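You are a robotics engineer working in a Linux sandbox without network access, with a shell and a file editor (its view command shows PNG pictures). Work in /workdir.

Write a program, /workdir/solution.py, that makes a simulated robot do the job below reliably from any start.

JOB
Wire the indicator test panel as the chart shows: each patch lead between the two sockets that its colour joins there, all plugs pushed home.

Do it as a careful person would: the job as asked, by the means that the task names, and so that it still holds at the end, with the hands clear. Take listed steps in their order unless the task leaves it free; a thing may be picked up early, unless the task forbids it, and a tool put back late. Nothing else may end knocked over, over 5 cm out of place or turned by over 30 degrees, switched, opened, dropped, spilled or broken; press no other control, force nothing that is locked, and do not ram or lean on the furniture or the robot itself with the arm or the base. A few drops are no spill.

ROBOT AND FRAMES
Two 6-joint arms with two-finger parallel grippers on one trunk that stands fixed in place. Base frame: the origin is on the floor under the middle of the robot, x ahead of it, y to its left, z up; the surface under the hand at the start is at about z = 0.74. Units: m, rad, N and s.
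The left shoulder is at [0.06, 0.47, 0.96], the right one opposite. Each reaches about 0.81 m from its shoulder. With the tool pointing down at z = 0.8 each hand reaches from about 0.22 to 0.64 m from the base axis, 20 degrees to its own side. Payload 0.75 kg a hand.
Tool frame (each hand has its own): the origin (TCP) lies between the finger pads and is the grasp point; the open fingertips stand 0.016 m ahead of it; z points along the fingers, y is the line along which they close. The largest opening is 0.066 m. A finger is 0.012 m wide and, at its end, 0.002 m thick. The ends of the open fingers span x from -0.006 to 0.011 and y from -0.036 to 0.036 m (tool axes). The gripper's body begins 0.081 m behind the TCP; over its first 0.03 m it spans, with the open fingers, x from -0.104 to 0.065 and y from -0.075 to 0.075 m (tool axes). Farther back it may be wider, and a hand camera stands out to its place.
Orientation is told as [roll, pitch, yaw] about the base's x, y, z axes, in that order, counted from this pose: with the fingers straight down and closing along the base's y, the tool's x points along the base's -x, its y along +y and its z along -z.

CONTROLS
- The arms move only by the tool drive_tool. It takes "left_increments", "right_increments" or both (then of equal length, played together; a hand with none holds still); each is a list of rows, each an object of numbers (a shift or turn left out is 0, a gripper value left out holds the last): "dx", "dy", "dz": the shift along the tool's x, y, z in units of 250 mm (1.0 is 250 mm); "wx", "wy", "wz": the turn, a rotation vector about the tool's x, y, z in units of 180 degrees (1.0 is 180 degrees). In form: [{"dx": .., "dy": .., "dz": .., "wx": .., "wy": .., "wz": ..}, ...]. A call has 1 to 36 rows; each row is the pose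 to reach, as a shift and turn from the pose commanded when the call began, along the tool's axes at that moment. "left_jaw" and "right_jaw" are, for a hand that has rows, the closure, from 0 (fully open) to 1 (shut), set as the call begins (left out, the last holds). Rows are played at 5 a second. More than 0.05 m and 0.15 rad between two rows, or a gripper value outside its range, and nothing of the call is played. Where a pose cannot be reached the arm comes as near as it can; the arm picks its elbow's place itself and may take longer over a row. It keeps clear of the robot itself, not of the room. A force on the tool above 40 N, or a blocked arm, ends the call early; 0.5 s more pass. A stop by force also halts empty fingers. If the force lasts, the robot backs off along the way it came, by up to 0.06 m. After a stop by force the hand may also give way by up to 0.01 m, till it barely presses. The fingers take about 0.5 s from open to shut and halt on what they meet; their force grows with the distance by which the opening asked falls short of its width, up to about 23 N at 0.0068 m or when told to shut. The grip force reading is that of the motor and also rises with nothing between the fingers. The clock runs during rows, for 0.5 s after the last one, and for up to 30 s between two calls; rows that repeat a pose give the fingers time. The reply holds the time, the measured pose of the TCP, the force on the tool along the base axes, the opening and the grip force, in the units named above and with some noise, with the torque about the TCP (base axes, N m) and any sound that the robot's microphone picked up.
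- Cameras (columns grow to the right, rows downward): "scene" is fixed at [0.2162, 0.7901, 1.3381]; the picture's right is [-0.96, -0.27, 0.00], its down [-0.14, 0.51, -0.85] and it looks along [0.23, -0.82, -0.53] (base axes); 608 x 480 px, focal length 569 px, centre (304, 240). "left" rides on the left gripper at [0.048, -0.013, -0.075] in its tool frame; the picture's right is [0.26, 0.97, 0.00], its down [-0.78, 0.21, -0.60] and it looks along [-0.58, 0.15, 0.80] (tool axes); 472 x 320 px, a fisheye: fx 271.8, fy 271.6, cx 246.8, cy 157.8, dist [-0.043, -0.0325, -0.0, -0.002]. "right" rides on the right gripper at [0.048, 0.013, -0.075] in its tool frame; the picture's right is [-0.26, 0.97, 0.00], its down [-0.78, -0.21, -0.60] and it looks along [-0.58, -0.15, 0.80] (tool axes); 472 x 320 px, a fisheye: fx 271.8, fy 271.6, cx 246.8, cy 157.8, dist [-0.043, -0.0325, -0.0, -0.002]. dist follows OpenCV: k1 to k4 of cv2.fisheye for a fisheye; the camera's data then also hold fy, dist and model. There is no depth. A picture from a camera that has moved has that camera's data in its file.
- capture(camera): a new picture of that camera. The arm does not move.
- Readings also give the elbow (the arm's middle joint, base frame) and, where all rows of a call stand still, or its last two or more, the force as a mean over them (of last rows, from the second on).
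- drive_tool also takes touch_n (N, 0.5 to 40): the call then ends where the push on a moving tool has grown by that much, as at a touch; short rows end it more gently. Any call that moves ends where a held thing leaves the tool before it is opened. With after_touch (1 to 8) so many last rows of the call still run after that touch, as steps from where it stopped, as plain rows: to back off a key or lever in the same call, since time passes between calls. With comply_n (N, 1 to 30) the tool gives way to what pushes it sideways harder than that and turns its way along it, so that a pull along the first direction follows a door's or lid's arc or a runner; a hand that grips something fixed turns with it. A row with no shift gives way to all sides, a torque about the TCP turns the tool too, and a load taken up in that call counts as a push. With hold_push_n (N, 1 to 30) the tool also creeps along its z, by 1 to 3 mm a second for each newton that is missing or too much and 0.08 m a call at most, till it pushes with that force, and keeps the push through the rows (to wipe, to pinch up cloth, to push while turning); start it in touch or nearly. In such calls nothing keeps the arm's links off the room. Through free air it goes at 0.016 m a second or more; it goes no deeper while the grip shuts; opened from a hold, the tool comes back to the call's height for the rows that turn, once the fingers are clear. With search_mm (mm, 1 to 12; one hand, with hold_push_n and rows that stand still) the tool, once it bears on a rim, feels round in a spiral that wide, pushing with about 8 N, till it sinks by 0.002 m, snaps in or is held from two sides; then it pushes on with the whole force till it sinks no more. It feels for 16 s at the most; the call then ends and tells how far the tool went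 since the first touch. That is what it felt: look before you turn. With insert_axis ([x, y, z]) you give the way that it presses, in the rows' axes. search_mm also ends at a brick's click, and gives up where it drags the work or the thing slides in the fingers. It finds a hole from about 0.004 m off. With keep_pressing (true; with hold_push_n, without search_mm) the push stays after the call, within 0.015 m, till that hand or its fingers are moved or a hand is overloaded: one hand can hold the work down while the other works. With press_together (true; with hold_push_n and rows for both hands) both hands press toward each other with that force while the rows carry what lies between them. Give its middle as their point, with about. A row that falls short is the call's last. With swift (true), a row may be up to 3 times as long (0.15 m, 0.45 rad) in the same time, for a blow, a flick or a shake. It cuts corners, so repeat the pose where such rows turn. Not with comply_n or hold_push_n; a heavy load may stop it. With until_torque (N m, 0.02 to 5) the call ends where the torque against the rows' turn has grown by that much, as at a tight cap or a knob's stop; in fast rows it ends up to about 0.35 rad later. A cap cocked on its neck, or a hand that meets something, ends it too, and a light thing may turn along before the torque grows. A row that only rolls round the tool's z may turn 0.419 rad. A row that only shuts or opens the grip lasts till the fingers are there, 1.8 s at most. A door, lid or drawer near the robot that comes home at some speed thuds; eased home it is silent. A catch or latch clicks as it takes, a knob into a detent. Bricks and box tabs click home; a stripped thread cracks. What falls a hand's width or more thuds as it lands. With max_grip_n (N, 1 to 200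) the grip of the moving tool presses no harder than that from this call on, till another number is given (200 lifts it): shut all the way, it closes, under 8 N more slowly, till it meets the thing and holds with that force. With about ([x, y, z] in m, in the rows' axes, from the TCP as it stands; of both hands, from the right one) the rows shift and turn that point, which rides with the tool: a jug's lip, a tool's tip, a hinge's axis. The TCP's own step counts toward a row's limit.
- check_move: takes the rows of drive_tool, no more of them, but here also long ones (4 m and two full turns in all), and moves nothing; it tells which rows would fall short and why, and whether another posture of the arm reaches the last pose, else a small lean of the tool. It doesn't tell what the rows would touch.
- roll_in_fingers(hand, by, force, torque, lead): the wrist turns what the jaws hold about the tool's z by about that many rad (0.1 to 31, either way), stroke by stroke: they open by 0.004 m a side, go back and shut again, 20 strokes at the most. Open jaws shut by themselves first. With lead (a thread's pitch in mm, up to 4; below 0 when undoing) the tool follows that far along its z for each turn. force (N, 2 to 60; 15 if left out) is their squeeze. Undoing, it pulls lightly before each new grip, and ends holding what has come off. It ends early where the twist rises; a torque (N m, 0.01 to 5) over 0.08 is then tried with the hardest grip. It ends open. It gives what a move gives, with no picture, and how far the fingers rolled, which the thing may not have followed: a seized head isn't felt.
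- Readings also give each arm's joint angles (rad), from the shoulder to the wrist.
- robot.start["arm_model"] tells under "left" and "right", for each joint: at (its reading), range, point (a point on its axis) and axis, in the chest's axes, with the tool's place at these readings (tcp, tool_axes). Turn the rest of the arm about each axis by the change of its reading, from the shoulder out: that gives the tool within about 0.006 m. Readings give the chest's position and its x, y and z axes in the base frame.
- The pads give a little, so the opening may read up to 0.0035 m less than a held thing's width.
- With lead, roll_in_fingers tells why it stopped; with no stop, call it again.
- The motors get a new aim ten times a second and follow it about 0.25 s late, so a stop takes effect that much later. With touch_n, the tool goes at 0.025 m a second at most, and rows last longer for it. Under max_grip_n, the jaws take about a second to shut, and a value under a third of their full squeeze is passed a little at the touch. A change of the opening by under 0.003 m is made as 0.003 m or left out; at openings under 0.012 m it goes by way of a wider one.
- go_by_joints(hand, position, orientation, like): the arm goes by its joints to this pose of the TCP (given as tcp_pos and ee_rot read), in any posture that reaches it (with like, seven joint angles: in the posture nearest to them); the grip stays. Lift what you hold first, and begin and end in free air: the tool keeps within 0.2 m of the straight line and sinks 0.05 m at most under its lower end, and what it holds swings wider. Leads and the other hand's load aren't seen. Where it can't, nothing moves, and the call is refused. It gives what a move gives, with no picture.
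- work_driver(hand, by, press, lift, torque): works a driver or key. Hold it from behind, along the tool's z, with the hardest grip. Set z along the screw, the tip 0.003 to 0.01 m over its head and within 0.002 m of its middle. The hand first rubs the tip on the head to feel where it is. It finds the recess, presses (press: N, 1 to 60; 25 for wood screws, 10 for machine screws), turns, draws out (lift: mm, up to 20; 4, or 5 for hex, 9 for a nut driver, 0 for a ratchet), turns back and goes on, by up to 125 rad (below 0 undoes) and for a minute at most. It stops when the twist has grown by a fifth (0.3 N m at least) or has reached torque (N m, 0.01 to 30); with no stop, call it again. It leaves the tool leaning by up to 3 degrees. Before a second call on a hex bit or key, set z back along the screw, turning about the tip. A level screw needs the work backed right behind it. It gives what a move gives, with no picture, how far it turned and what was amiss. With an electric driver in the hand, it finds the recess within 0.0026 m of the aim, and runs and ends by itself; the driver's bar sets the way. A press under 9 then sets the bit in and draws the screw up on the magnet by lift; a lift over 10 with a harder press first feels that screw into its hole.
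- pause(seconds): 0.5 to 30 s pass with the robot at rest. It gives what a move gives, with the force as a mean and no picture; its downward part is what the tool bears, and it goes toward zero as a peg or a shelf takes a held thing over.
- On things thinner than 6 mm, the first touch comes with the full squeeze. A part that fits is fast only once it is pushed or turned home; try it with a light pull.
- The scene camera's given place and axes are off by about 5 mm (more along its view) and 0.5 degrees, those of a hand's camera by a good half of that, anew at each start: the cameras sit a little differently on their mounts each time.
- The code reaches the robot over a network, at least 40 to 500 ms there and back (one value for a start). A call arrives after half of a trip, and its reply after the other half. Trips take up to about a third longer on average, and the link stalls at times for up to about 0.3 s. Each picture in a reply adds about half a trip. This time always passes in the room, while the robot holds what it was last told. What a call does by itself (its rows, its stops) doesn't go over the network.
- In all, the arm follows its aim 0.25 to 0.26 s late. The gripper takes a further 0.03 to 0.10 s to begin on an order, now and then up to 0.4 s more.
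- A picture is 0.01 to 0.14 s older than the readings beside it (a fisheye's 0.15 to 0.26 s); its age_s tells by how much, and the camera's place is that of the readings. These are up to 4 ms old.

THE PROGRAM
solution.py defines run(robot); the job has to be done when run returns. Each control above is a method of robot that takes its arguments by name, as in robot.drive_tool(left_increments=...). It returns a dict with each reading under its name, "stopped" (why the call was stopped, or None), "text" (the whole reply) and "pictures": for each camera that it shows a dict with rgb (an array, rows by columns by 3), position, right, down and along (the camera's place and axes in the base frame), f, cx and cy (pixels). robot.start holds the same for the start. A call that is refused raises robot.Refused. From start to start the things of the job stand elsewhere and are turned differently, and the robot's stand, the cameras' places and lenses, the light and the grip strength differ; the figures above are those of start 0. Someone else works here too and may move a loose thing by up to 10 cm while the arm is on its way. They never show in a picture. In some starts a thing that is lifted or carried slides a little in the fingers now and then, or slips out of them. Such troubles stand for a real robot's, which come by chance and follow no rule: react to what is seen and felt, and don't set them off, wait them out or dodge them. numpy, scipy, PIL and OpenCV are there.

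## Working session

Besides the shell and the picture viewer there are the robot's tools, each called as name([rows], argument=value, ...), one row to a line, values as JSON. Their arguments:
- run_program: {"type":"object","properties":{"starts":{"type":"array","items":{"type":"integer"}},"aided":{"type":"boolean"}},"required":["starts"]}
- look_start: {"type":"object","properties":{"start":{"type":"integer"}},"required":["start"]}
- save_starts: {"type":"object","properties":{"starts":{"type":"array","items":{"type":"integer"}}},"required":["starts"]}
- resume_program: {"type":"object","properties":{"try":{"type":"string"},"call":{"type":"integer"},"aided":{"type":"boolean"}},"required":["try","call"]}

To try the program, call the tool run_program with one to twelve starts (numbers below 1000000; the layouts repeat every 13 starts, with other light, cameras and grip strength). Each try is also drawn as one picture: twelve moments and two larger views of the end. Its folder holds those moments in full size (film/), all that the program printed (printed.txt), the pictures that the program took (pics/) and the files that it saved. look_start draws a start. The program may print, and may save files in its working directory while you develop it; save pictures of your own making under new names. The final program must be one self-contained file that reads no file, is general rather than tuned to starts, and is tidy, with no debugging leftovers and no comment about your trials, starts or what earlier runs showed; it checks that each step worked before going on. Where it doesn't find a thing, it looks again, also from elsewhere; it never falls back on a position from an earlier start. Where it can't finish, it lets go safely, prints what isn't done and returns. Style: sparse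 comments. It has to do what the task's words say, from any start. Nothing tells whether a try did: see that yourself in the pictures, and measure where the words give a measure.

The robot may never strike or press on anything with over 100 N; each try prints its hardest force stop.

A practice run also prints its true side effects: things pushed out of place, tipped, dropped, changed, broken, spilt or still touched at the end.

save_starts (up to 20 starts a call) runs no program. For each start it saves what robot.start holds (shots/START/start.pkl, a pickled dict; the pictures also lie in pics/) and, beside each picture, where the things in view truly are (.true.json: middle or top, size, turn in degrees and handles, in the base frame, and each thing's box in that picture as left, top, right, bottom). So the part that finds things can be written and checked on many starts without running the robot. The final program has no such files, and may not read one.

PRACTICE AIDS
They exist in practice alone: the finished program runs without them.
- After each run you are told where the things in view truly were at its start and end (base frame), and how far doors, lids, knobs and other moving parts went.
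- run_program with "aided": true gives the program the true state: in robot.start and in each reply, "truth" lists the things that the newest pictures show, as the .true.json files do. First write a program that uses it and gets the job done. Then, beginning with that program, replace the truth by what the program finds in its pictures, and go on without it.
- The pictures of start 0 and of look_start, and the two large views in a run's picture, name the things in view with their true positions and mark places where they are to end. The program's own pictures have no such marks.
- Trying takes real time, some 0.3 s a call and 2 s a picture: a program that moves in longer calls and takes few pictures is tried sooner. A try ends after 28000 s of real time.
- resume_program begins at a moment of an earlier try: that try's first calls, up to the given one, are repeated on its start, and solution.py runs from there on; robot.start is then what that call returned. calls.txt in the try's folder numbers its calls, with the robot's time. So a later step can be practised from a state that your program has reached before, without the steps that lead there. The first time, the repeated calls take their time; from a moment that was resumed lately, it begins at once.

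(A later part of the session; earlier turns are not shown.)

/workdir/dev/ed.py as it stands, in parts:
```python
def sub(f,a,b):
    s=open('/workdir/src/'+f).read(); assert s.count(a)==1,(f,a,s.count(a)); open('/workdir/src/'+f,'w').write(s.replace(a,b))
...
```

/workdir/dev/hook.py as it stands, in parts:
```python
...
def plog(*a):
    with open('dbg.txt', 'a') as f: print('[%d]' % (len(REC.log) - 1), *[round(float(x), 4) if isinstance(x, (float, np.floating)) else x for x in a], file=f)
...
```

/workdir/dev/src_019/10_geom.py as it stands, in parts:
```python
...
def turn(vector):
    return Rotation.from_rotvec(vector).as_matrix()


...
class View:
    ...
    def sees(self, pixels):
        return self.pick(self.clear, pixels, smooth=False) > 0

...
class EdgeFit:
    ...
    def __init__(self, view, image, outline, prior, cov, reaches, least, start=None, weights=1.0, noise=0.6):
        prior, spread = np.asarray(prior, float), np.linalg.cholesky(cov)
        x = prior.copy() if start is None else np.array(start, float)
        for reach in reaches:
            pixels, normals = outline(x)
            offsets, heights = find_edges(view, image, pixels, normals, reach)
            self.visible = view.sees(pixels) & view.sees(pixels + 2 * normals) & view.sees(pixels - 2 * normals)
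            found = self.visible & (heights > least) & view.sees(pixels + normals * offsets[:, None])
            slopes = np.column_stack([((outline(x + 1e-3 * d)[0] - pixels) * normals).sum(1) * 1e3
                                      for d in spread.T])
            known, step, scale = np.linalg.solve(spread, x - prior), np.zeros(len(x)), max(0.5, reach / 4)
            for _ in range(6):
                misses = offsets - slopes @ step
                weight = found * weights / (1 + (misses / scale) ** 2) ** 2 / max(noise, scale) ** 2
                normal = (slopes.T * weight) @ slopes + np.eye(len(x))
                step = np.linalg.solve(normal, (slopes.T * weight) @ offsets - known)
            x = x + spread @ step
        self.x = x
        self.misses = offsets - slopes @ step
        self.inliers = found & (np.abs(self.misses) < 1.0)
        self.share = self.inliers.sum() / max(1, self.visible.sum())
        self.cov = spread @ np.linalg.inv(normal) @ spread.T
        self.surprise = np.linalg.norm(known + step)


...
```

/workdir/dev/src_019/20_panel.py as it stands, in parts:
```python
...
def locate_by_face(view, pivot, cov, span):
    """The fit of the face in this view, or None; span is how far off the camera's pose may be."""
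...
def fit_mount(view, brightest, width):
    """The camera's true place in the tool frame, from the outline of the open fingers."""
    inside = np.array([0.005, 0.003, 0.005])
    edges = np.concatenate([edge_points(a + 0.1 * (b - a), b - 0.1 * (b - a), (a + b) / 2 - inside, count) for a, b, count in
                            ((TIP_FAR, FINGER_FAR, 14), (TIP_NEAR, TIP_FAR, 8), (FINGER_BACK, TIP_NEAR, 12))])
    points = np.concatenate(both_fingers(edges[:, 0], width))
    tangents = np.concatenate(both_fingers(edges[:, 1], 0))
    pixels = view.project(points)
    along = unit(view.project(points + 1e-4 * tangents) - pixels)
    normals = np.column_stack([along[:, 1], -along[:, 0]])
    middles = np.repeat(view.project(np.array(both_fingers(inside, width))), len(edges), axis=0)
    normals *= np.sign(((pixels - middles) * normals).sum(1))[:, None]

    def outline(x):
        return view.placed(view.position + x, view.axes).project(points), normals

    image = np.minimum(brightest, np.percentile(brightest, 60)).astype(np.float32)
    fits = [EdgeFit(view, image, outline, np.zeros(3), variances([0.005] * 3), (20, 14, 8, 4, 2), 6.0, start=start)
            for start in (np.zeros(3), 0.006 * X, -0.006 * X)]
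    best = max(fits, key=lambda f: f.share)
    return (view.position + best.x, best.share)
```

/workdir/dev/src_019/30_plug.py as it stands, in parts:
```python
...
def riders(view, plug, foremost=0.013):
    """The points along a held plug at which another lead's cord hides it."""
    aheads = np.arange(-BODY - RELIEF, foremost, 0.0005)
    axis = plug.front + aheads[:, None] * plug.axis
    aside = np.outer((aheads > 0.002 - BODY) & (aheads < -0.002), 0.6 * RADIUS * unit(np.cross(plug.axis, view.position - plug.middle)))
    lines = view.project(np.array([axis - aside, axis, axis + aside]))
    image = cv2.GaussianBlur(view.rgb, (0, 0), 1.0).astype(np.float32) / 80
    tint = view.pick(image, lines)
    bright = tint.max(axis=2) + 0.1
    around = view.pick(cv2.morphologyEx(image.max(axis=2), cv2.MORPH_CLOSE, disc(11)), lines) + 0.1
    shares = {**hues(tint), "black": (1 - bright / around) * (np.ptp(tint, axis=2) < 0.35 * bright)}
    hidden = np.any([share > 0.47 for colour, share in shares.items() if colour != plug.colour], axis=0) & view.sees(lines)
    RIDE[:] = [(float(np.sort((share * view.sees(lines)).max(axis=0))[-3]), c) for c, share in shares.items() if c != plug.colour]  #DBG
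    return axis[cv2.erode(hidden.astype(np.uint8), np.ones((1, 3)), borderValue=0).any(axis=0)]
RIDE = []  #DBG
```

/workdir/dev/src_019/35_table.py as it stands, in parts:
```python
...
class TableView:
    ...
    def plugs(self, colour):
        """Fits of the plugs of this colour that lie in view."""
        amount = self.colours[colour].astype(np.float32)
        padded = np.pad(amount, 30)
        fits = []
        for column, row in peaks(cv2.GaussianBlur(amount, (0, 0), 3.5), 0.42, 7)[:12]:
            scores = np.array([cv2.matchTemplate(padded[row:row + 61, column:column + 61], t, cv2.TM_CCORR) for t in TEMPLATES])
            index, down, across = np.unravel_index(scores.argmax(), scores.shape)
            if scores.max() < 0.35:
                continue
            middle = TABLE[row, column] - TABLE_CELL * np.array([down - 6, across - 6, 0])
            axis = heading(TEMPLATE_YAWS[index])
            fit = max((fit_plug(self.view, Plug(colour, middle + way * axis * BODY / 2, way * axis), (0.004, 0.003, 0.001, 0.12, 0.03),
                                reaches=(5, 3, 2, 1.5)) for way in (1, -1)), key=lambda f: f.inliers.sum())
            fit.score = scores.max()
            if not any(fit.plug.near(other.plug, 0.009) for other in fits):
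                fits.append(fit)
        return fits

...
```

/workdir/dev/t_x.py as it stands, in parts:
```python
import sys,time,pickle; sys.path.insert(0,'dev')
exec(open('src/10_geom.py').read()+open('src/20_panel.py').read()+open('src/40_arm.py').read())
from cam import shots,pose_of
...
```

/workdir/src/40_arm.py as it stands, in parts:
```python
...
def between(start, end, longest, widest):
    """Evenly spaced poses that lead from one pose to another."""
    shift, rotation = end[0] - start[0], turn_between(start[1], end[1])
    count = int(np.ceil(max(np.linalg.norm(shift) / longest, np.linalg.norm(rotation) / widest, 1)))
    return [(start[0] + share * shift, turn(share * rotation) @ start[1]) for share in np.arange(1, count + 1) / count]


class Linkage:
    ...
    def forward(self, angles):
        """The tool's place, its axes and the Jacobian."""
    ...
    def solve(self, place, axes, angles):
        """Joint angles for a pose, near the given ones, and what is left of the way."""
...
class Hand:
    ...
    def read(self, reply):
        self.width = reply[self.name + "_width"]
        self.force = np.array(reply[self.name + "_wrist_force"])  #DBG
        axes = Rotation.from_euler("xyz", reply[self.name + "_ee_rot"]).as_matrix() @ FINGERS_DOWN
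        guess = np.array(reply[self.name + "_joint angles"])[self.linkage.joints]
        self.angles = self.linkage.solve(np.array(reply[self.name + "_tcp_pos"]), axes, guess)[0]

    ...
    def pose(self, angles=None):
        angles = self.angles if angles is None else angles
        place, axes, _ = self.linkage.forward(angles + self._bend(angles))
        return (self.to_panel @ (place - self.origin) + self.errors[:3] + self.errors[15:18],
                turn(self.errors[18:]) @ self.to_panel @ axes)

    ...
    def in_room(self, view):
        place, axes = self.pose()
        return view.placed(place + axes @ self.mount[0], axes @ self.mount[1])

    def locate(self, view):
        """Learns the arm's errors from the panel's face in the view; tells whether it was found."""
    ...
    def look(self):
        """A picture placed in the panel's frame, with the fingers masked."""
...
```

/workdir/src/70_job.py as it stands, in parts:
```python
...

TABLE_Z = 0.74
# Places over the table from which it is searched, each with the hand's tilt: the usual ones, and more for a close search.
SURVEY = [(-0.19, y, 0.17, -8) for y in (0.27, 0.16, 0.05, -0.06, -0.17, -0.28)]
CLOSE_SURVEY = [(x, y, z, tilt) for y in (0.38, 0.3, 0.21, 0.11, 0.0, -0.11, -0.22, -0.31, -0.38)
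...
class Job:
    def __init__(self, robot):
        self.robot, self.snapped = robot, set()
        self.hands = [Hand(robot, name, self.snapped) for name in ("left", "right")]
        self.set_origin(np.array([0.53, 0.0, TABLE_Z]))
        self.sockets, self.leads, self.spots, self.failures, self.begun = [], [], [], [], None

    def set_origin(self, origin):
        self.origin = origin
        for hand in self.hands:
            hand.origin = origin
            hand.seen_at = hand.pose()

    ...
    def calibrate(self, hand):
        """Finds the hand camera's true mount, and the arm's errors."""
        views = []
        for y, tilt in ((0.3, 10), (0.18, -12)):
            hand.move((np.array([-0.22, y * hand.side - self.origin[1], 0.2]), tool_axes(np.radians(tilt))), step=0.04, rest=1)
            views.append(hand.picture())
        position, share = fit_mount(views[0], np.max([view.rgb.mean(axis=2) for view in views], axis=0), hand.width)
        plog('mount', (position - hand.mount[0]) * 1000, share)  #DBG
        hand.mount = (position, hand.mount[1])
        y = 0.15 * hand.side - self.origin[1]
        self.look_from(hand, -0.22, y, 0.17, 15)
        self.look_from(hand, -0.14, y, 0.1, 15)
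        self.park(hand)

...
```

```bash
cd /workdir; cat src/40_arm.py; cat dev/hook.py
```

```text
# ---------------------------------------------------------------- the arms

class Mishap(Exception):
    """A step didn't go as planned."""


class LostTouch(Mishap):
    """The robot stopped because the fingers lost touch with what lay between them."""


@contextlib.contextmanager
def noting_mishaps():
    """Ends a step that goes wrong, so that the work can go on after it."""
    try:
        yield
    except Mishap as mishap:
        print(f"Setback: {mishap}.")
        plog('MISHAP', mishap)  #DBG


HAND_CORNERS = np.array([[x, side * y, z] for side in (1, -1) for x, y, z in (
    (-0.002, 0.013, 0.016), (0.008, 0.013, 0.017), (-0.01, 0.02, -0.007), (-0.02, 0.03, -0.033), (-0.029, 0.04, -0.058),
    (0.027, 0.04, -0.057), (-0.104, 0.03, -0.081), (-0.08, 0.03, -0.081), (-0.055, 0.03, -0.081), (-0.03, 0.075, -0.081),
    (0.03, 0.075, -0.081), (0.07, 0.03, -0.07))])


def touches_panel(place, axes):
    """Whether the hand comes too close to the panel or to the fittings on its top."""
    x, y, z = (place + HAND_CORNERS @ axes.T).T
    return bool(np.any((np.abs(y) < PANEL_HALF + 0.02) & (((x > -0.001) & (z < 0.088)) | ((x > 0.02) & (z < 0.118)))))


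def between(start, end, longest, widest):
    """Evenly spaced poses that lead from one pose to another."""
    shift, rotation = end[0] - start[0], turn_between(start[1], end[1])
    count = int(np.ceil(max(np.linalg.norm(shift) / longest, np.linalg.norm(rotation) / widest, 1)))
    return [(start[0] + share * shift, turn(share * rotation) @ start[1]) for share in np.arange(1, count + 1) / count]


class Linkage:
    """An arm's kinematics in the base frame, as its motors read them."""

    def __init__(self, model, chest):
        self.joints = joints = [i for i, axis in enumerate(model["axis"]) if np.any(axis)]
        self.home = np.array(model["at"])[joints]
        self.limits = np.array(model["range"])[joints]
        self.points = np.array(model["point"])[joints] + chest
        self.axes = unit(np.array(model["axis"])[joints])
        self.tcp = np.array(model["tcp"]) + chest
        u, _, vt = np.linalg.svd(np.array(model["tool_axes"]).T)
        self.tool = u @ vt
        upper, fore = self.points[[2, 4]] - self.points[[1, 2]]
        self.straight_elbow = self.home[2] - np.arccos(unit(upper) @ unit(fore))
        self.arm_length = np.linalg.norm(upper) + np.linalg.norm(fore)
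        self.hand_length = np.linalg.norm(self.tcp - self.points[4])

    def forward(self, angles):
        """The tool's place, its axes and the Jacobian."""
        rotation, shift, axes, points = np.eye(3), np.zeros(3), [], []
        for step, axis, point in zip(turn(self.axes * (angles - self.home)[:, None]), self.axes, self.points):
            axes.append(rotation @ axis)
            points.append(rotation @ point + shift)
            shift = shift + rotation @ (point - step @ point)
            rotation = rotation @ step
        place = rotation @ self.tcp + shift
        return place, rotation @ self.tool, np.vstack([np.cross(axes, place - np.array(points)).T, np.array(axes).T])

    def solve(self, place, axes, angles):
        """Joint angles for a pose, near the given ones, and what is left of the way."""
        for _ in range(40):
            at, rotation, jacobian = self.forward(angles)
            miss = np.r_[place - at, turn_between(rotation, axes)]
            if np.abs(miss).max() < 1e-6:
                break
            step = np.linalg.solve(jacobian.T @ jacobian + 1e-5 * np.eye(6), jacobian.T @ miss)
            angles = angles + step / max(1.0, np.abs(step).max() / 0.4)
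        return angles, np.abs(miss).max()


class Friction:
    """How far each joint stays behind its command: a band whose middle and half width are learnt."""

    HALVES = np.array([0.0015, 0.018, 0.004, 0.0015, 0.002, 0.001])
    NOISE = np.array([0.001, 0.0012, 0.0018, 0.003, 0.003, 0.004])

    def __init__(self):
        self.band = np.column_stack([[0.0, 0.018, 0.003, 0.0, 0.0, 0.0], self.HALVES])
        self.cov = np.array([variances(0.006, 0.2 * half) for half in self.HALVES])

    def lag(self, directions):
        return self.band[:, 0] - directions * self.band[:, 1]

    def loosen(self, amount):
        self.cov[:, 0, 0] += amount ** 2
        self.cov[:, 1, 1] += (35 * amount * self.HALVES) ** 2
        self.cov[1, 0, 1] = self.cov[1, 1, 0] = self.cov[1, 0, 1] + 0.5 * amount ** 2

    def learn(self, directions, lags):
        """Lags far from the expected ones count for little, as the arm may have been held back."""
        for joint in np.flatnonzero(directions):
            row = np.array([1.0, -directions[joint]])
            surprise = lags[joint] - row @ self.band[joint]
            gain = self.cov[joint] @ row / max(row @ self.cov[joint] @ row + self.NOISE[joint] ** 2, (surprise / 3) ** 2)
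            self.band[joint] += gain * surprise
            self.cov[joint] -= np.outer(gain, row @ self.cov[joint])
        self.band[:, 1] = np.clip(self.band[:, 1], 0.4 * self.HALVES, 1.6 * self.HALVES)


class Hand:
    """One arm with its gripper and camera. Poses given and returned are true ones, in the panel's frame."""

    OPENING = 0.066
    STIFFNESS = np.array([230.0, 130.0, 350.0, 65.0, 90.0, 20.0])
    REST = np.array([0.002, 0.002, 0.002, 0.008, 0.008, 0.008])

    def __init__(self, robot, name, snapped):
        self.robot, self.name, self.snapped = robot, name, snapped
        self.side = 1 if name == "left" else -1
        self.linkage = Linkage(robot.start["arm_model"][name], np.array(robot.start["chest position"]))
        self.angles = self.linkage.home
        self.read(robot.start)
        place, axes = self.linkage.forward(self.angles)[:2]
        self.command = (place, axes)
        view = View(robot.start["pictures"][name])
        self.given_mount = (axes.T @ (view.position - place), axes.T @ view.axes)
        self.mount = self.given_mount
        self.friction, self.directions, self.was_stopped = Friction(), np.ones(6), False
        self.origin, self.to_panel = np.zeros(3), np.eye(3)
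        # Errors of the readings: shift of the base (3), joint offsets (6), sag under gravity (6), the rest (6).
        self.errors = np.zeros(21)
        self.errors_cov = variances([0.015] * 3, [0.03, 0.02, 0.03, 0.06, 0.06, 0.06], [1e-4, 0.05, 0.05, 0.1, 0.15, 0.02],
                                    self.REST)
        self.seen_at = self.pose()

    def read(self, reply):
        self.width = reply[self.name + "_width"]
        self.force = np.array(reply[self.name + "_wrist_force"])  #DBG
        axes = Rotation.from_euler("xyz", reply[self.name + "_ee_rot"]).as_matrix() @ FINGERS_DOWN
        guess = np.array(reply[self.name + "_joint angles"])[self.linkage.joints]
        self.angles = self.linkage.solve(np.array(reply[self.name + "_tcp_pos"]), axes, guess)[0]

    def listen(self, reply):
        """Notes the socket at which a plug was heard to snap in."""
        if "snap" in str(reply.get("heard")):
            self.snapped.add(int(np.abs(SOCKET_Y - self.pose()[0][1]).argmin()))
        return reply

    def _levers(self, angles):
        _, axes, jacobian = self.linkage.forward(angles)
        return -(jacobian[:3].T + np.cross(jacobian[3:].T, -0.12 * axes[:, 2]))[:, 2]

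    def _bend(self, angles):
        return self.errors[3:9] + self.errors[9:15] * self._levers(angles)

    def pose(self, angles=None):
        angles = self.angles if angles is None else angles
        place, axes, _ = self.linkage.forward(angles + self._bend(angles))
        return (self.to_panel @ (place - self.origin) + self.errors[:3] + self.errors[15:18],
                turn(self.errors[18:]) @ self.to_panel @ axes)

    def angles_for(self, place, axes, near):
        """The readings at which the tool truly has this pose, and what is left of the way."""
        place = self.to_panel.T @ (place - self.errors[:3] - self.errors[15:18]) + self.origin
        bent, miss = self.linkage.solve(place, self.to_panel.T @ turn(-self.errors[18:]) @ axes, near + self._bend(near))
        return bent - self._bend(bent - self._bend(bent)), miss

    def posture(self, place, axes):
        """The readings for a pose, with the elbow up and the wrist bent downward; None if there are none."""
        offset = self.origin + place - self.linkage.points[1]
        if np.linalg.norm(offset - self.linkage.hand_length * axes[:, 2]) > self.linkage.arm_length + 0.04:
            return None
        swing = -np.arctan2(offset[1], offset[0])
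        spin = wrap(swing + np.arctan2(-axes[0, 1], axes[1, 1]))
        angles, miss = self.angles_for(place, axes, np.array([swing, -0.6, 1.7, 0.0, 0.9, spin]))
        angles[5] = wrap(angles[5])
        return angles if miss < 1e-4 else None

    def strain(self, place, axes):
        """How hard a pose is for the arm: 0 if easy, infinite if out of reach or too close to the panel."""
        angles = None if touches_panel(place, axes) else self.posture(place, axes)
        if angles is None:
            return np.inf
        room = np.minimum(angles - self.linkage.limits[:, 0], self.linkage.limits[:, 1] - angles).min()
        margins, elbow = np.array([room - 0.1, angles[4] - 0.2]), angles[2] - self.linkage.straight_elbow
        if margins.min() < 0 or elbow < 0.3:
            return np.inf
        return float((np.clip(1 - margins / [0.2, 0.3], 0, 1) ** 2).sum() + 1 / np.sin(min(elbow, np.pi / 2)) - 1)

    def picture(self):
        """A picture placed in the tool frame."""
        view = View(self.listen(self.robot.capture(camera=self.name))["pictures"][self.name])
        axes = view.axes @ self.given_mount[1].T
        self.angles = self.linkage.solve(view.position - axes @ self.given_mount[0], axes, self.angles)[0]
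        return view.placed(*self.mount)

    def in_room(self, view):
        place, axes = self.pose()
        return view.placed(place + axes @ self.mount[0], axes @ self.mount[1])

    def locate(self, view):
        """Learns the arm's errors from the panel's face in the view; tells whether it was found."""
        place, axes = self.pose()
        way = np.linalg.norm(place - self.seen_at[0]) + 0.2 * np.linalg.norm(turn_between(self.seen_at[1], axes))
        kept = np.r_[np.ones(15), np.full(6, np.exp(-0.04 - way / 0.25))]
        self.errors = self.errors * kept
        self.errors_cov = self.errors_cov * np.outer(kept, kept) + np.diag(np.r_[np.zeros(15), self.REST ** 2] * (1 - kept ** 2))
        jacobian = np.kron(np.eye(2), self.to_panel) @ self.linkage.forward(self.angles + self._bend(self.angles))[2]
        effect = np.hstack([np.eye(6)[:, :3], jacobian, jacobian * self._levers(self.angles), np.eye(6)])
        self.cov = effect @ self.errors_cov @ effect.T
        spread = np.sqrt(np.diag(self.cov))
        span = np.clip(3 * (spread[:3] + 0.25 * spread[3:].max()), 0.012, 0.06)
        fit = locate_by_face(self.in_room(view), self.pose()[0], self.cov, np.r_[span, min(0.16, 3 * spread[5])])
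        found = fit is not None and fit.surprise < 7
        if found:
            gain = self.errors_cov @ effect.T @ np.linalg.inv(self.cov)
            self.errors = self.errors + gain @ fit.x[:6]
            self.errors_cov = self.errors_cov - gain @ (self.cov - fit.cov[:6, :6]) @ gain.T
            self.cov = fit.cov[:6, :6]
        self.seen_at, self.face_fit = self.pose(), fit
        return found

    def look(self):
        """A picture placed in the panel's frame, with the fingers masked."""
        view = self.picture()
        view.clear[finger_mask(view, self.width)] = 0
        before = self.pose()  #DBG
        self.located = self.locate(view)
        note_view(self, self.in_room(view), before)  #DBG
        return self.in_room(view)

    def drive(self, commands, width=None):
        """Plays commanded poses of the base frame; raises Mishap where the robot stops."""
        poses = [self.command]
        for pose in commands:
            poses += between(poses[-1], pose, 0.045, 0.14)
        for start in range(1, len(poses), 36):
            (place, axes), batch = self.command, poses[start:start + 36]
            order = {self.name + "_increments": [
                dict(zip(("dx", "dy", "dz", "wx", "wy", "wz"),
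                         np.r_[axes.T @ (p - place) / 0.25, axes.T @ turn_between(axes, a) / np.pi].tolist()))
                for p, a in batch]}
            if width is not None:
                order[self.name + "_jaw"] = float(np.clip(1 - width / self.OPENING, 0, 1))
            try:
                reply = self.robot.drive_tool(**order)
            except self.robot.Refused as refusal:
                raise Mishap(f"a move of the {self.name} arm was refused: {refusal}") from refusal
            self._follow(reply, batch[-1])

    def _follow(self, reply, command):
        self.read(reply)
        self.listen(reply)
        self.command = command
        if reply["stopped"]:
            self.command = self.linkage.forward(self.angles - self.friction.lag(0))[:2]
            self.friction.loosen(0.01)
            self.was_stopped = True
            reason = reply["stopped"].split(";")[0]
            raise (LostTouch if "left the tool" in reason else Mishap)(f"the {self.name} arm {reason}")

    def grip(self, width):
        self.drive([self.command] * 3, width)

    def jump(self, place, axes):
        """Goes through free air by the joints, after which the command is known exactly."""
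        friction = Friction() if self.was_stopped else self.friction
        angles = self.posture(place, axes) - friction.lag(0)
        goal = self.linkage.forward(angles)[:2]
        like = np.zeros(7)
        like[self.linkage.joints] = angles
        orientation = Rotation.from_matrix(goal[1] @ FINGERS_DOWN).as_euler("xyz")
        try:
            reply = self.robot.go_by_joints(hand=self.name, position=goal[0].tolist(), orientation=orientation.tolist(),
                                            like=like.tolist())
        except self.robot.Refused:
            self.move((place, axes))
        else:
            self.friction, self.was_stopped = friction, False
            self._follow(reply, goal)

    def _path(self, poses, step):
        """Joint angles along straight lines; on the way the wrist turns as the joints would have it."""
        place, path = self.pose()[0], [self.angles]
        for goal, axes in poses:
            first, last = path[-1], self.posture(goal, axes)
            if last is None:
                raise Mishap(f"a place is out of the {self.name} arm's reach")
            count = int(np.ceil(max(np.linalg.norm(goal - place) / step, np.abs(last - first).max() / 0.12, 1)))
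            for share in np.arange(1, count) / count:
                angles = first + share * (last - first)
                path.append(self.angles_for(place + share * (goal - place), self.pose(angles)[1], angles)[0])
            path.append(last)
            place = goal
        return path

    def _load(self, angles, push):
        """By how much the soft joints have to be led for the tool to give a push."""
        return self.linkage.forward(angles)[2][:3].T @ self.to_panel.T @ push / self.STIFFNESS

    def _bear(self, angles, pushes, directions):
        lag = self.friction.lag(directions)
        self.drive([self.linkage.forward(angles + self._load(angles, push) - lag)[:2] for push in pushes])

    def rock(self, pose, push, sway):
        """Pushes toward a pose while swaying along the panel's face, which frees a pin from a rim."""
        t = np.arange(20)
        sway = sway * np.minimum(1, np.minimum(t + 1, t[::-1]) / 3)
        pushes = push + np.outer(sway * np.sin(t * 2 * np.pi / 6.5), Y) + np.outer(1.2 * sway * np.sin(t * 2 * np.pi / 10), Z)
        self._bear(self._path([pose], 1.0)[-1], pushes, 0.3 * self.directions)

    def shove(self, force):
        """Pushes toward the panel from where the joints stand. The push circles ever wider, so that a pin can't stay jammed."""
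        t = np.arange(36)
        sway = min(0.45 * force, 9.0) * np.minimum(1, np.minimum((t + 4) / 32, t[::-1] / 3))
        circling = np.outer(sway * np.sin(t * 2 * np.pi / 9), Y) + np.outer(sway * np.cos(t * 2 * np.pi / 9), Z)
        self._bear(self.angles, force * np.array([1.0, 0.1 * self.side, -0.04]) + circling, 0)

    def move(self, *poses, step=0.03, rest=2, width=None, push=None, slack=0.03):
        """Goes through the poses, leading each joint by its friction and by the push that the hand is to give."""
        path = self._path(poses, step)
        load = 0.0 if push is None else self._load(path[-1], push)
        stuck_at, commands = path[0], []
        for before, angles in zip(path, path[1:]):
            reverses = (stuck_at - angles) * self.directions > 1.5 * Friction.NOISE
            reverses &= push is None
            self.directions = np.where(reverses, -self.directions, self.directions)
            stuck_at = np.where((angles - stuck_at) * self.directions > 0, angles, stuck_at)
            lead = load - self.friction.lag(self.directions)
            commands += [self.linkage.forward(q + lead)[:2] for q in ((before, angles) if reverses[1] else (angles,))]
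        self.drive(commands + commands[-1:] * rest, width)
        plog('  go', self.name[0], poses[-1][0] * 1000, 'err', (self.pose()[0] - poses[-1][0]) * 1000, np.degrees(turn_between(poses[-1][1], self.pose()[1])), 'F', self.force, 'w', self.width)  #DBG
        if np.linalg.norm(self.pose()[0] - poses[-1][0]) > slack:
            raise Mishap(f"the {self.name} arm didn't get where it was sent")
        if push is None and rest:
            self.friction.loosen(0.001 + 0.01 * np.abs(path[-1] - path[0]).max())
            lags = self.angles - self.linkage.solve(*self.command, self.angles)[0]
            went = (path[-1] - path[0]) * self.directions > 0
            self.friction.learn(self.directions * (went | (len(poses) > 1) | (len(path) > 4)), lags)


# ======== development hook
import pickle, traceback, time
np.set_printoptions(precision=1, suppress=True, linewidth=200)
def _same(a, b):
    if isinstance(a, dict): return isinstance(b, dict) and a.keys() == b.keys() and all(_same(a[k], b[k]) for k in a)
    if isinstance(a, (list, tuple)): return isinstance(b, (list, tuple)) and len(a) == len(b) and all(_same(x, y) for x, y in zip(a, b))
    return a == b or (isinstance(a, float) and abs(a - b) < 1e-5)
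class Diverged(BaseException): pass
class Rec:
    def __init__(s, robot):
        s.r = robot; s.Refused = robot.Refused; s.old = []
        if RESUME: s.old = pickle.load(open(RESUME[0], 'rb'))[:RESUME[1] + 1]
        s.start = s.old[0][2] if s.old else robot.start
        s.log = [('start', {}, s.start)]; s.truth = s.start.get('truth')
    def __getattr__(s, name):
        def f(**kw):
            k = len(s.log)
            if k < len(s.old):
                if s.old[k][0] != name or not _same(s.old[k][1], kw): plog('DIVERGED', name, s.old[k][0]); print('DIVERGED at', k); raise Diverged()
                r = s.old[k][2]
            else:
                try: r = getattr(s.r, name)(**kw)
                except s.Refused as e: plog('REFUSED', name, str(e)[:300]); raise
            s.log.append((name, kw, r))
            if r.get('truth') is not None: s.truth = r['truth']
            if r.get('stopped'): plog('STOPPED', r['stopped'])
            extra = [l for l in r.get('text', '').split('\n') if l and not l.startswith(('stops so far', 'time', 'left', 'right', 'chest', 'taken', 'stopped'))]
            if extra: plog('TEXT', extra)
            return r
        return f
REC = None
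def plog(*a):
    with open('dbg.txt', 'a') as f: print('[%d]' % (len(REC.log) - 1), *[round(float(x), 4) if isinstance(x, (float, np.floating)) else x for x in a], file=f)
VIEWS = []; ORG = [np.zeros(3)]
def note_view(h, v, before):
    P, A = h.pose(); f = h.face_fit; ORG[0] = h.origin
    d = (P - before[0]) * 1000
    if not h.located or np.abs(d).max() > 2.5: plog('  look', h.name[0], h.located, 'corr', d, np.degrees(turn_between(before[1], A)), 'sd', np.sqrt(np.diag(h.cov))[:3] * 1000, f and (int(f.inliers.sum()), round(float(f.share), 2), round(float(f.surprise), 1)))
    VIEWS.append((len(REC.log) - 1, h.name, v, P, A, h.width, REC.truth))
def tstr(p):
    ts = [t for t in REC.truth or [] if t['name'].endswith(p.colour + ' banana plug')]
    if not ts: return ''
    t = min(ts, key=lambda t: np.linalg.norm(np.array(t['centre']) - ORG[0] - p.at(-0.012)))
    return 'TRUE %s %d %d' % ((np.array(t['centre']) - ORG[0]) * 1000, t['yaw'] - 90, t['tilt'])
MOST_MOVES = 24; MAPS = []
def top_picture(tables):
    nearest = np.argmin([np.where(t.seen, t.range, np.inf) for t in tables], axis=0)
    ims = np.array([t.view.rectify(TABLE)[0] * t.seen[..., None] for t in tables])
    return np.ascontiguousarray(np.take_along_axis(ims, nearest[None, ..., None], axis=0)[0]).astype(np.uint8)
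def note_plan(tables, leads, spots, move):
    im = top_picture(tables); px = lambda p: tuple(int(round(float(a))) for a in table_cells(np.r_[p[:2], 0]))
    for l in leads:
        for e in l.loose: cv2.circle(im, px(e.plug.at(PIN)), 2, (0, 0, 255), -1)
    for s in spots: cv2.circle(im, px(s.plug.middle), 2, (255, 255, 255), 1)
    if move: cv2.arrowedLine(im, px(move.start.plug.middle), px(move.goal.plug.middle if move.goal else move.landing.plug.middle), (255, 0, 255), 1, tipLength=0.05)
    if move: cv2.circle(im, px(move.start.plug.at(-move.start.back)), 3, (255, 0, 255), -1)
    if move and move.landing: cv2.circle(im, px(move.landing.plug.middle), 7, (255, 0, 255), 1)
    cv2.putText(im, str(len(REC.log) - 1), (70, 260), 0, 0.5, (255, 0, 255))
    MAPS.append(im[:, 65:-65]); ims = MAPS + [0 * MAPS[0]] * (-len(MAPS) % 3)
    cv2.imwrite('maps.png', np.vstack([np.hstack(ims[i:i + 3]) for i in range(0, len(ims), 3)])[..., ::-1])
_run = run
def run(robot):
    global REC
    REC = Rec(robot)
    try:
        _run(REC)
    except Diverged:
        pass
    except Exception:
        plog(traceback.format_exc()); print('CRASH', traceback.format_exc()[-600:])
    finally:
        pickle.dump(REC.log, open('log.pkl', 'wb'))
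        pickle.dump([(i, n, {k: x for k, x in v.__dict__.items() if k not in ('rgb', 'clear')}, P, A, w, t) for i, n, v, P, A, w, t in VIEWS], open('views.pkl', 'wb'))
```

```bash
cd /workdir; cp -r src dev/src_026; cat dev/ed.py; cat src/*.py | grep -v '#DBG' > /tmp/fin.py; python3 - <<'E'
import ast,re,collections
s=open('/tmp/fin.py').read(); t=ast.parse(s)
L=s.split('\n'); print(len(L), collections.Counter(min(len(l)//10*10,150) for l in L if len(l)>110))
names=collections.Counter(re.findall(r'[A-Za-z_]\w*',s))
for n in ast.walk(t):
    if isinstance(n,(ast.FunctionDef,ast.ClassDef)) and names[n.name]<2: print('def unused',n.name)
stores=collections.Counter(); loads=collections.Counter()
for n in ast.walk(t):
    if isinstance(n,ast.Attribute): (stores if isinstance(n.ctx,ast.Store) else loads)[n.attr]+=1
print('attrs never read',[a for a in stores if not loads[a]])
g=[x.id for n in t.body if isinstance(n,ast.Assign) for x in ast.walk(n) if isinstance(x,ast.Name) and isinstance(x.ctx,ast.Store)]
print('globals unused',[a for a in g if names[a]<2])
for f in ast.walk(t):
    if isinstance(f,ast.FunctionDef):
        st={x.id for x in ast.walk(f) if isinstance(x,ast.Name) and isinstance(x.ctx,ast.Store)}|{a.arg for a in f.args.args}
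        ld={x.id for x in ast.walk(f) if isinstance(x,ast.Name) and isinstance(x.ctx,ast.Load)}
        u=st-ld-{'_','self'}
        if u: print('locals unused',f.name,u)
E
```

```text
def sub(f,a,b):
    s=open('/workdir/src/'+f).read(); assert s.count(a)==1,(f,a,s.count(a)); open('/workdir/src/'+f,'w').write(s.replace(a,b))
def between(f,a,b,new):
    s=open('/workdir/src/'+f).read(); assert s.count(a)==1,(f,a,s.count(a)); i=s.index(a); j=s.index(b,i+1) if b else len(s); open('/workdir/src/'+f,'w').write(s[:i]+new+s[j:])
1802 Counter({110: 64, 120: 41, 130: 14, 140: 3})
attrs never read ['located', 'score', 'face_fit']
globals unused []
locals unused calibrate {'share'}
```

```bash
cd /workdir; python3 - <<'E'
exec(open('/workdir/dev/ed.py').read())
A='40_arm.py'
sub(A,"self.origin, self.to_panel = np.zeros(3), np.eye(3)","self.origin = np.zeros(3)")
sub(A,"""        return (self.to_panel @ (place - self.origin) + self.errors[:3] + self.errors[15:18],
                turn(self.errors[18:]) @ self.to_panel @ axes)""","""        return place - self.origin + self.errors[:3] + self.errors[15:18], turn(self.errors[18:]) @ axes""")
sub(A,"place = self.to_panel.T @ (place - self.errors[:3] - self.errors[15:18]) + self.origin","place = place - self.errors[:3] - self.errors[15:18] + self.origin")
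sub(A,"self.linkage.solve(place, self.to_panel.T @ turn(-self.errors[18:]) @ axes,","self.linkage.solve(place, turn(-self.errors[18:]) @ axes,")
sub(A,"jacobian = np.kron(np.eye(2), self.to_panel) @ self.linkage.forward(","jacobian = self.linkage.forward(")
sub(A,"[2][:3].T @ self.to_panel.T @ push","[2][:3].T @ push")
between(A,"        self.cov = effect @ self.errors_cov @ effect.T","    def look(self):",'''        cov = effect @ self.errors_cov @ effect.T
        spread = np.sqrt(np.diag(cov))
        span = np.clip(3 * (spread[:3] + 0.25 * spread[3:].max()), 0.012, 0.06)
        fit = locate_by_face(self.in_room(view), self.pose()[0], cov, np.r_[span, min(0.16, 3 * spread[5])])
        if fit is not None and fit.surprise < 7:
            gain = self.errors_cov @ effect.T @ np.linalg.inv(cov)
            self.errors = self.errors + gain @ fit.x[:6]
            self.errors_cov = self.errors_cov - gain @ (cov - fit.cov[:6, :6]) @ gain.T
        self.face_fit, self.located = fit, fit is not None and fit.surprise < 7; self.cov = fit.cov[:6, :6] if self.located else cov  #DBG
        self.seen_at = self.pose()

''')
sub(A,'''"""Learns the arm's errors from the panel's face in the view; tells whether it was found."""''','''"""Learns the arm's errors from the panel's face, if that shows in the view."""''')
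sub(A,"self.located = self.locate(view)","self.locate(view)")
sub('35_table.py',"            fit.score = scores.max()\n","")
sub('20_panel.py',"""    best = max(fits, key=lambda f: f.share)
    return (view.position + best.x, best.share)
""","""    return view.position + max(fits, key=lambda f: f.share).x
""")
sub('70_job.py',"""        position, share = fit_mount(views[0], np.max([view.rgb.mean(axis=2) for view in views], axis=0), hand.width)
        plog('mount', (position - hand.mount[0]) * 1000, share)  #DBG
        hand.mount = (position, hand.mount[1])
""","""        brightest = np.max([view.rgb.mean(axis=2) for view in views], axis=0)
        hand.mount = (fit_mount(views[0], brightest, hand.width), hand.mount[1])
""")
sub('10_geom.py',"""        self.misses = offsets - slopes @ step
        self.inliers = found & (np.abs(self.misses) < 1.0)
""","""        self.inliers = found & (np.abs(offsets - slopes @ step) < 1.0)
""")
sub('30_plug.py',"""    RIDE[:] = [(float(np.sort((share * view.sees(lines)).max(axis=0))[-3]), c) for c, share in shares.items() if c != plug.colour]  #DBG
""","")
sub('30_plug.py',"RIDE = []  #DBG\n","")
sub('70_job.py',"""TABLE_Z = 0.74
""","""TABLE_Z = 0.74
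SEARCH_MIDDLE = np.array([0.53, 0.0, TABLE_Z])
""")
sub('70_job.py',"self.set_origin(np.array([0.53, 0.0, TABLE_Z]))","self.set_origin(SEARCH_MIDDLE)")
E
grep -n "to_panel\|misses\b" src/*.py | head; for f in src/*.py; do grep -v '#DBG' $f | awk -v f=$(basename $f) 'length>120{print f": "$0}'; done
```

```text
src/10_geom.py:145:                misses = offsets - slopes @ step
src/10_geom.py:146:                weight = found * weights / (1 + (misses / scale) ** 2) ** 2 / max(noise, scale) ** 2
20_panel.py:     near, wide = (cv2.GaussianBlur(level * seen, (0, 0), s) / (cv2.GaussianBlur(seen, (0, 0), s) + 1e-3) for s in (0.9, 5))
20_panel.py:     return EdgeFit(view, blue, outline, np.zeros(7), block_diag(cov, 0.15 ** 2), reaches, least, start=np.r_[start, 0.0])
20_panel.py:     np.array([TIP_NEAR, TIP_FAR, [-0.029, 0.007, -0.058], [-0.02, 0.03, -0.058], [0.018, 0.03, -0.04], [0.019, 0.006, -0.045]]),
20_panel.py:     edges = np.concatenate([edge_points(a + 0.1 * (b - a), b - 0.1 * (b - a), (a + b) / 2 - inside, count) for a, b, count in
25_chart.py:     solid = cv2.GaussianBlur(cv2.erode(ink, disc(2)), (0, 0), 1.0) - cv2.medianBlur((255 * ink).astype(np.uint8), 19) / np.float32(255)
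30_plug.py:         rows += [(-BODY - share * RELIEF, np.interp(share, (0, 1), RELIEF_RADII), side, 0) for share in np.linspace(0.4, 0.9, 5)]
30_plug.py:     rows += [(ROUNDING - BODY, RADIUS - ROUNDING, angle + beyond_rear, -1) for angle in np.outer((1, -1), np.linspace(0.93, 1.33, 5)).ravel()]
30_plug.py:     fit = EdgeFit(view, backdrop(view.rgb, guess.colour), outline, np.zeros(6), variances(spreads, 0.2), reaches, 2.5, start=start)
30_plug.py:     aside = np.outer((aheads > 0.002 - BODY) & (aheads < -0.002), 0.6 * RADIUS * unit(np.cross(plug.axis, view.position - plug.middle)))
30_plug.py:     hidden = np.any([share > 0.47 for colour, share in shares.items() if colour != plug.colour], axis=0) & view.sees(lines)
35_table.py:             scores = np.array([cv2.matchTemplate(padded[row:row + 61, column:column + 61], t, cv2.TM_CCORR) for t in TEMPLATES])
35_table.py:             fit = max((fit_plug(self.view, Plug(colour, middle + way * axis * BODY / 2, way * axis), (0.004, 0.003, 0.001, 0.12, 0.03),
35_table.py:             patch = np.clip(2.5 * cv2.remap(amount.astype(np.float32), cells, None, cv2.INTER_LINEAR) - 0.9, 0, 1) * (beside | other)
35_table.py:         jaws = plane_grid(plug.at(-back), np.cross(Z, plug.axis), plug.axis, np.linspace(-0.012, 0.012, 25), np.linspace(-0.008, 0.016, 25))
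35_table.py:         others = np.max([amount for colour, amount in self.colours.items() if colour not in (plug.colour, "black")], axis=0)
35_table.py:         return (cv2.remap(others.astype(np.float32), table_cells(jaws), None, cv2.INTER_LINEAR).max(axis=1) > 0.55).mean() > 0.4
35_table.py:     taken = np.array([np.where(t.seen, np.max([t.colours[c] for c in COLOURS if c != but], axis=0), 1) for t in tables], np.float32)
40_arm.py:     (0.027, 0.04, -0.057), (-0.104, 0.03, -0.081), (-0.08, 0.03, -0.081), (-0.055, 0.03, -0.081), (-0.03, 0.075, -0.081),
40_arm.py:             gain = self.cov[joint] @ row / max(row @ self.cov[joint] @ row + self.NOISE[joint] ** 2, (surprise / 3) ** 2)
40_arm.py:         self.errors_cov = variances([0.015] * 3, [0.03, 0.02, 0.03, 0.06, 0.06, 0.06], [1e-4, 0.05, 0.05, 0.1, 0.15, 0.02],
40_arm.py:         self.errors_cov = self.errors_cov * np.outer(kept, kept) + np.diag(np.r_[np.zeros(15), self.REST ** 2] * (1 - kept ** 2))
40_arm.py:         pushes = push + np.outer(sway * np.sin(t * 2 * np.pi / 6.5), Y) + np.outer(1.2 * sway * np.sin(t * 2 * np.pi / 10), Z)
40_arm.py:         """Pushes toward the panel from where the joints stand. The push circles ever wider, so that a pin can't stay jammed."""
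50_work.py:         fit = best_fit([fit] + [f for f in TableView(view).plugs(plug.colour) if f.plug.near(plug, 0.025) and f.plug.axis @ plug.axis > 0.8])
50_work.py:         poses = [pose for pose in ((place + 0.004 * Z, dipped), (back, dipped), (back, axes)) if np.isfinite(self.hand.strain(*pose))]
50_work.py:     """Raises the plug till its lead hangs free of the others; in steps while a plugged lead could hold the hand back."""
50_work.py:     """Brings the pin's tip in front of the hole, always moving toward it; gives the tool's axes, or None if that failed."""
50_work.py:     fit = best_fit([fit_plug(view, guess, (0.005, 0.0004, 0.0004, 0.02, 0.02), 0.0, (5, 3, 2, 1.5), [ahead, 0, 0, 0, 0, 0])
50_work.py:     return socket_place(socket) - (BODY + gap) * X - axes @ SHOULDER_TOUCH + above * unit(Z - axes[2, 1] * axes[:, 1]), axes
60_plan.py: # A move's cost includes the moves that follow it. With a goal and a landing place, the lead is hoisted and its other plug
60_plan.py:         return cheapest(Move(cost, self, None, hand, grip) for hand in hands for cost, grip in self.grips(hand).values())
60_plan.py:         gaps = [np.hypot(np.minimum(fingers[..., 0] + BODY + RELIEF, 0), fingers[..., 1] - socket.y).min() - RADIUS for socket in sockets]
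60_plan.py:         loops = (one + (other - one) * t ** 2 * (3 - 2 * t) - 4 * t * (1 - t) * depth * X for depth in np.arange(0.02, 0.3, 0.005))
60_plan.py:         return min(hindrance(place, leads, before) + min(place.taking(hands).cost, 2 * MOVE_COST) for place in lead.loose)
60_plan.py:     """Seeks the moves that bring a lead's plugs into their sockets, by way of clear spots where one hand can't do it."""
60_plan.py:         return cheapest(Move(MOVE_COST + cost + ends[tilt][0] + goal.doubt + again + backward, start, goal, hand, grip, ends[tilt][1])
60_plan.py:             bow = 4 * np.clip((0.085 - width) / 0.05, 0, 1.5) ** 2 + 25 * max(0.0, abs(apart) - 0.2) + TWIST_COST * (apart * side < 0)
60_plan.py:         carries = [self.carry(hand, start, goal) for hand in self.hands for goal in self.lead.sockets + self.spots * (relays > 0)]
70_job.py: # Places over the table from which it is searched, each with the hand's tilt: the usual ones, and more for a close search.
70_job.py:                     hand.move(nose_up(hand, np.array([-0.08, place[1], 0.17]), np.zeros(3), 30)[1] or (place, axes), step=0.015)
70_job.py:                     hand.move((clear, axes), (np.array([min(clear[0], -0.07), clear[1], max(clear[2], 0.12)]), axes), step=0.015, rest=0)
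70_job.py:             hand.move((np.array([-0.22, y * hand.side - self.origin[1], 0.2]), tool_axes(np.radians(tilt))), step=0.04, rest=1)
70_job.py:             tables += [TableView(self.look_from(hand, *station)) for station in sorted(own, key=lambda s: -s[1] * hand.side)]
70_job.py:         grid = plane_grid(LYING_Z * Z, -Y, -X, np.arange(-0.27, 0.271, 0.005), np.arange(0.1, 0.191, 0.015)).reshape(-1, 3)
70_job.py:                         + 1.5 * len(self.failures_at(landing.plug)) + min(landing.taking(self.hands).cost, 2 * MOVE_COST))
70_job.py:         for lead in sorted(best_order(self.leads, self.hands), key=lambda lead: not (lead.plugged or lead is self.begun)):
70_job.py:                 tugging = cheapest(way for place in lead.loose for tail in place.tails[:2] for way in self.tugs(crowding, tail))
70_job.py:         return easiest_lean(hand, SOCKET_LEANS, lambda lean: [seat_pose(socket.socket, lean, gap) for gap in (0.0, 0.025)])
70_job.py:         """Lays a plug on a clear spot nearby; or where it was taken, if it is still there or something holds it back."""
70_job.py:         ways = sorted(((spot.doubt + 12 * abs(spot.y - plug.front[1]) + cost, spot.plug, end_grip) for spot in self.spots
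70_job.py:                        for tilt, (cost, end_grip) in spot.grips(hand, grip.backward).items() if tilt == grip.tilt), key=lambda w: w[0])
70_job.py:         for _, spot, end_grip in [(0, held.lay, grip)] * (2 if hand.was_stopped or not held.under_way else 0) + ways[:3]:
```

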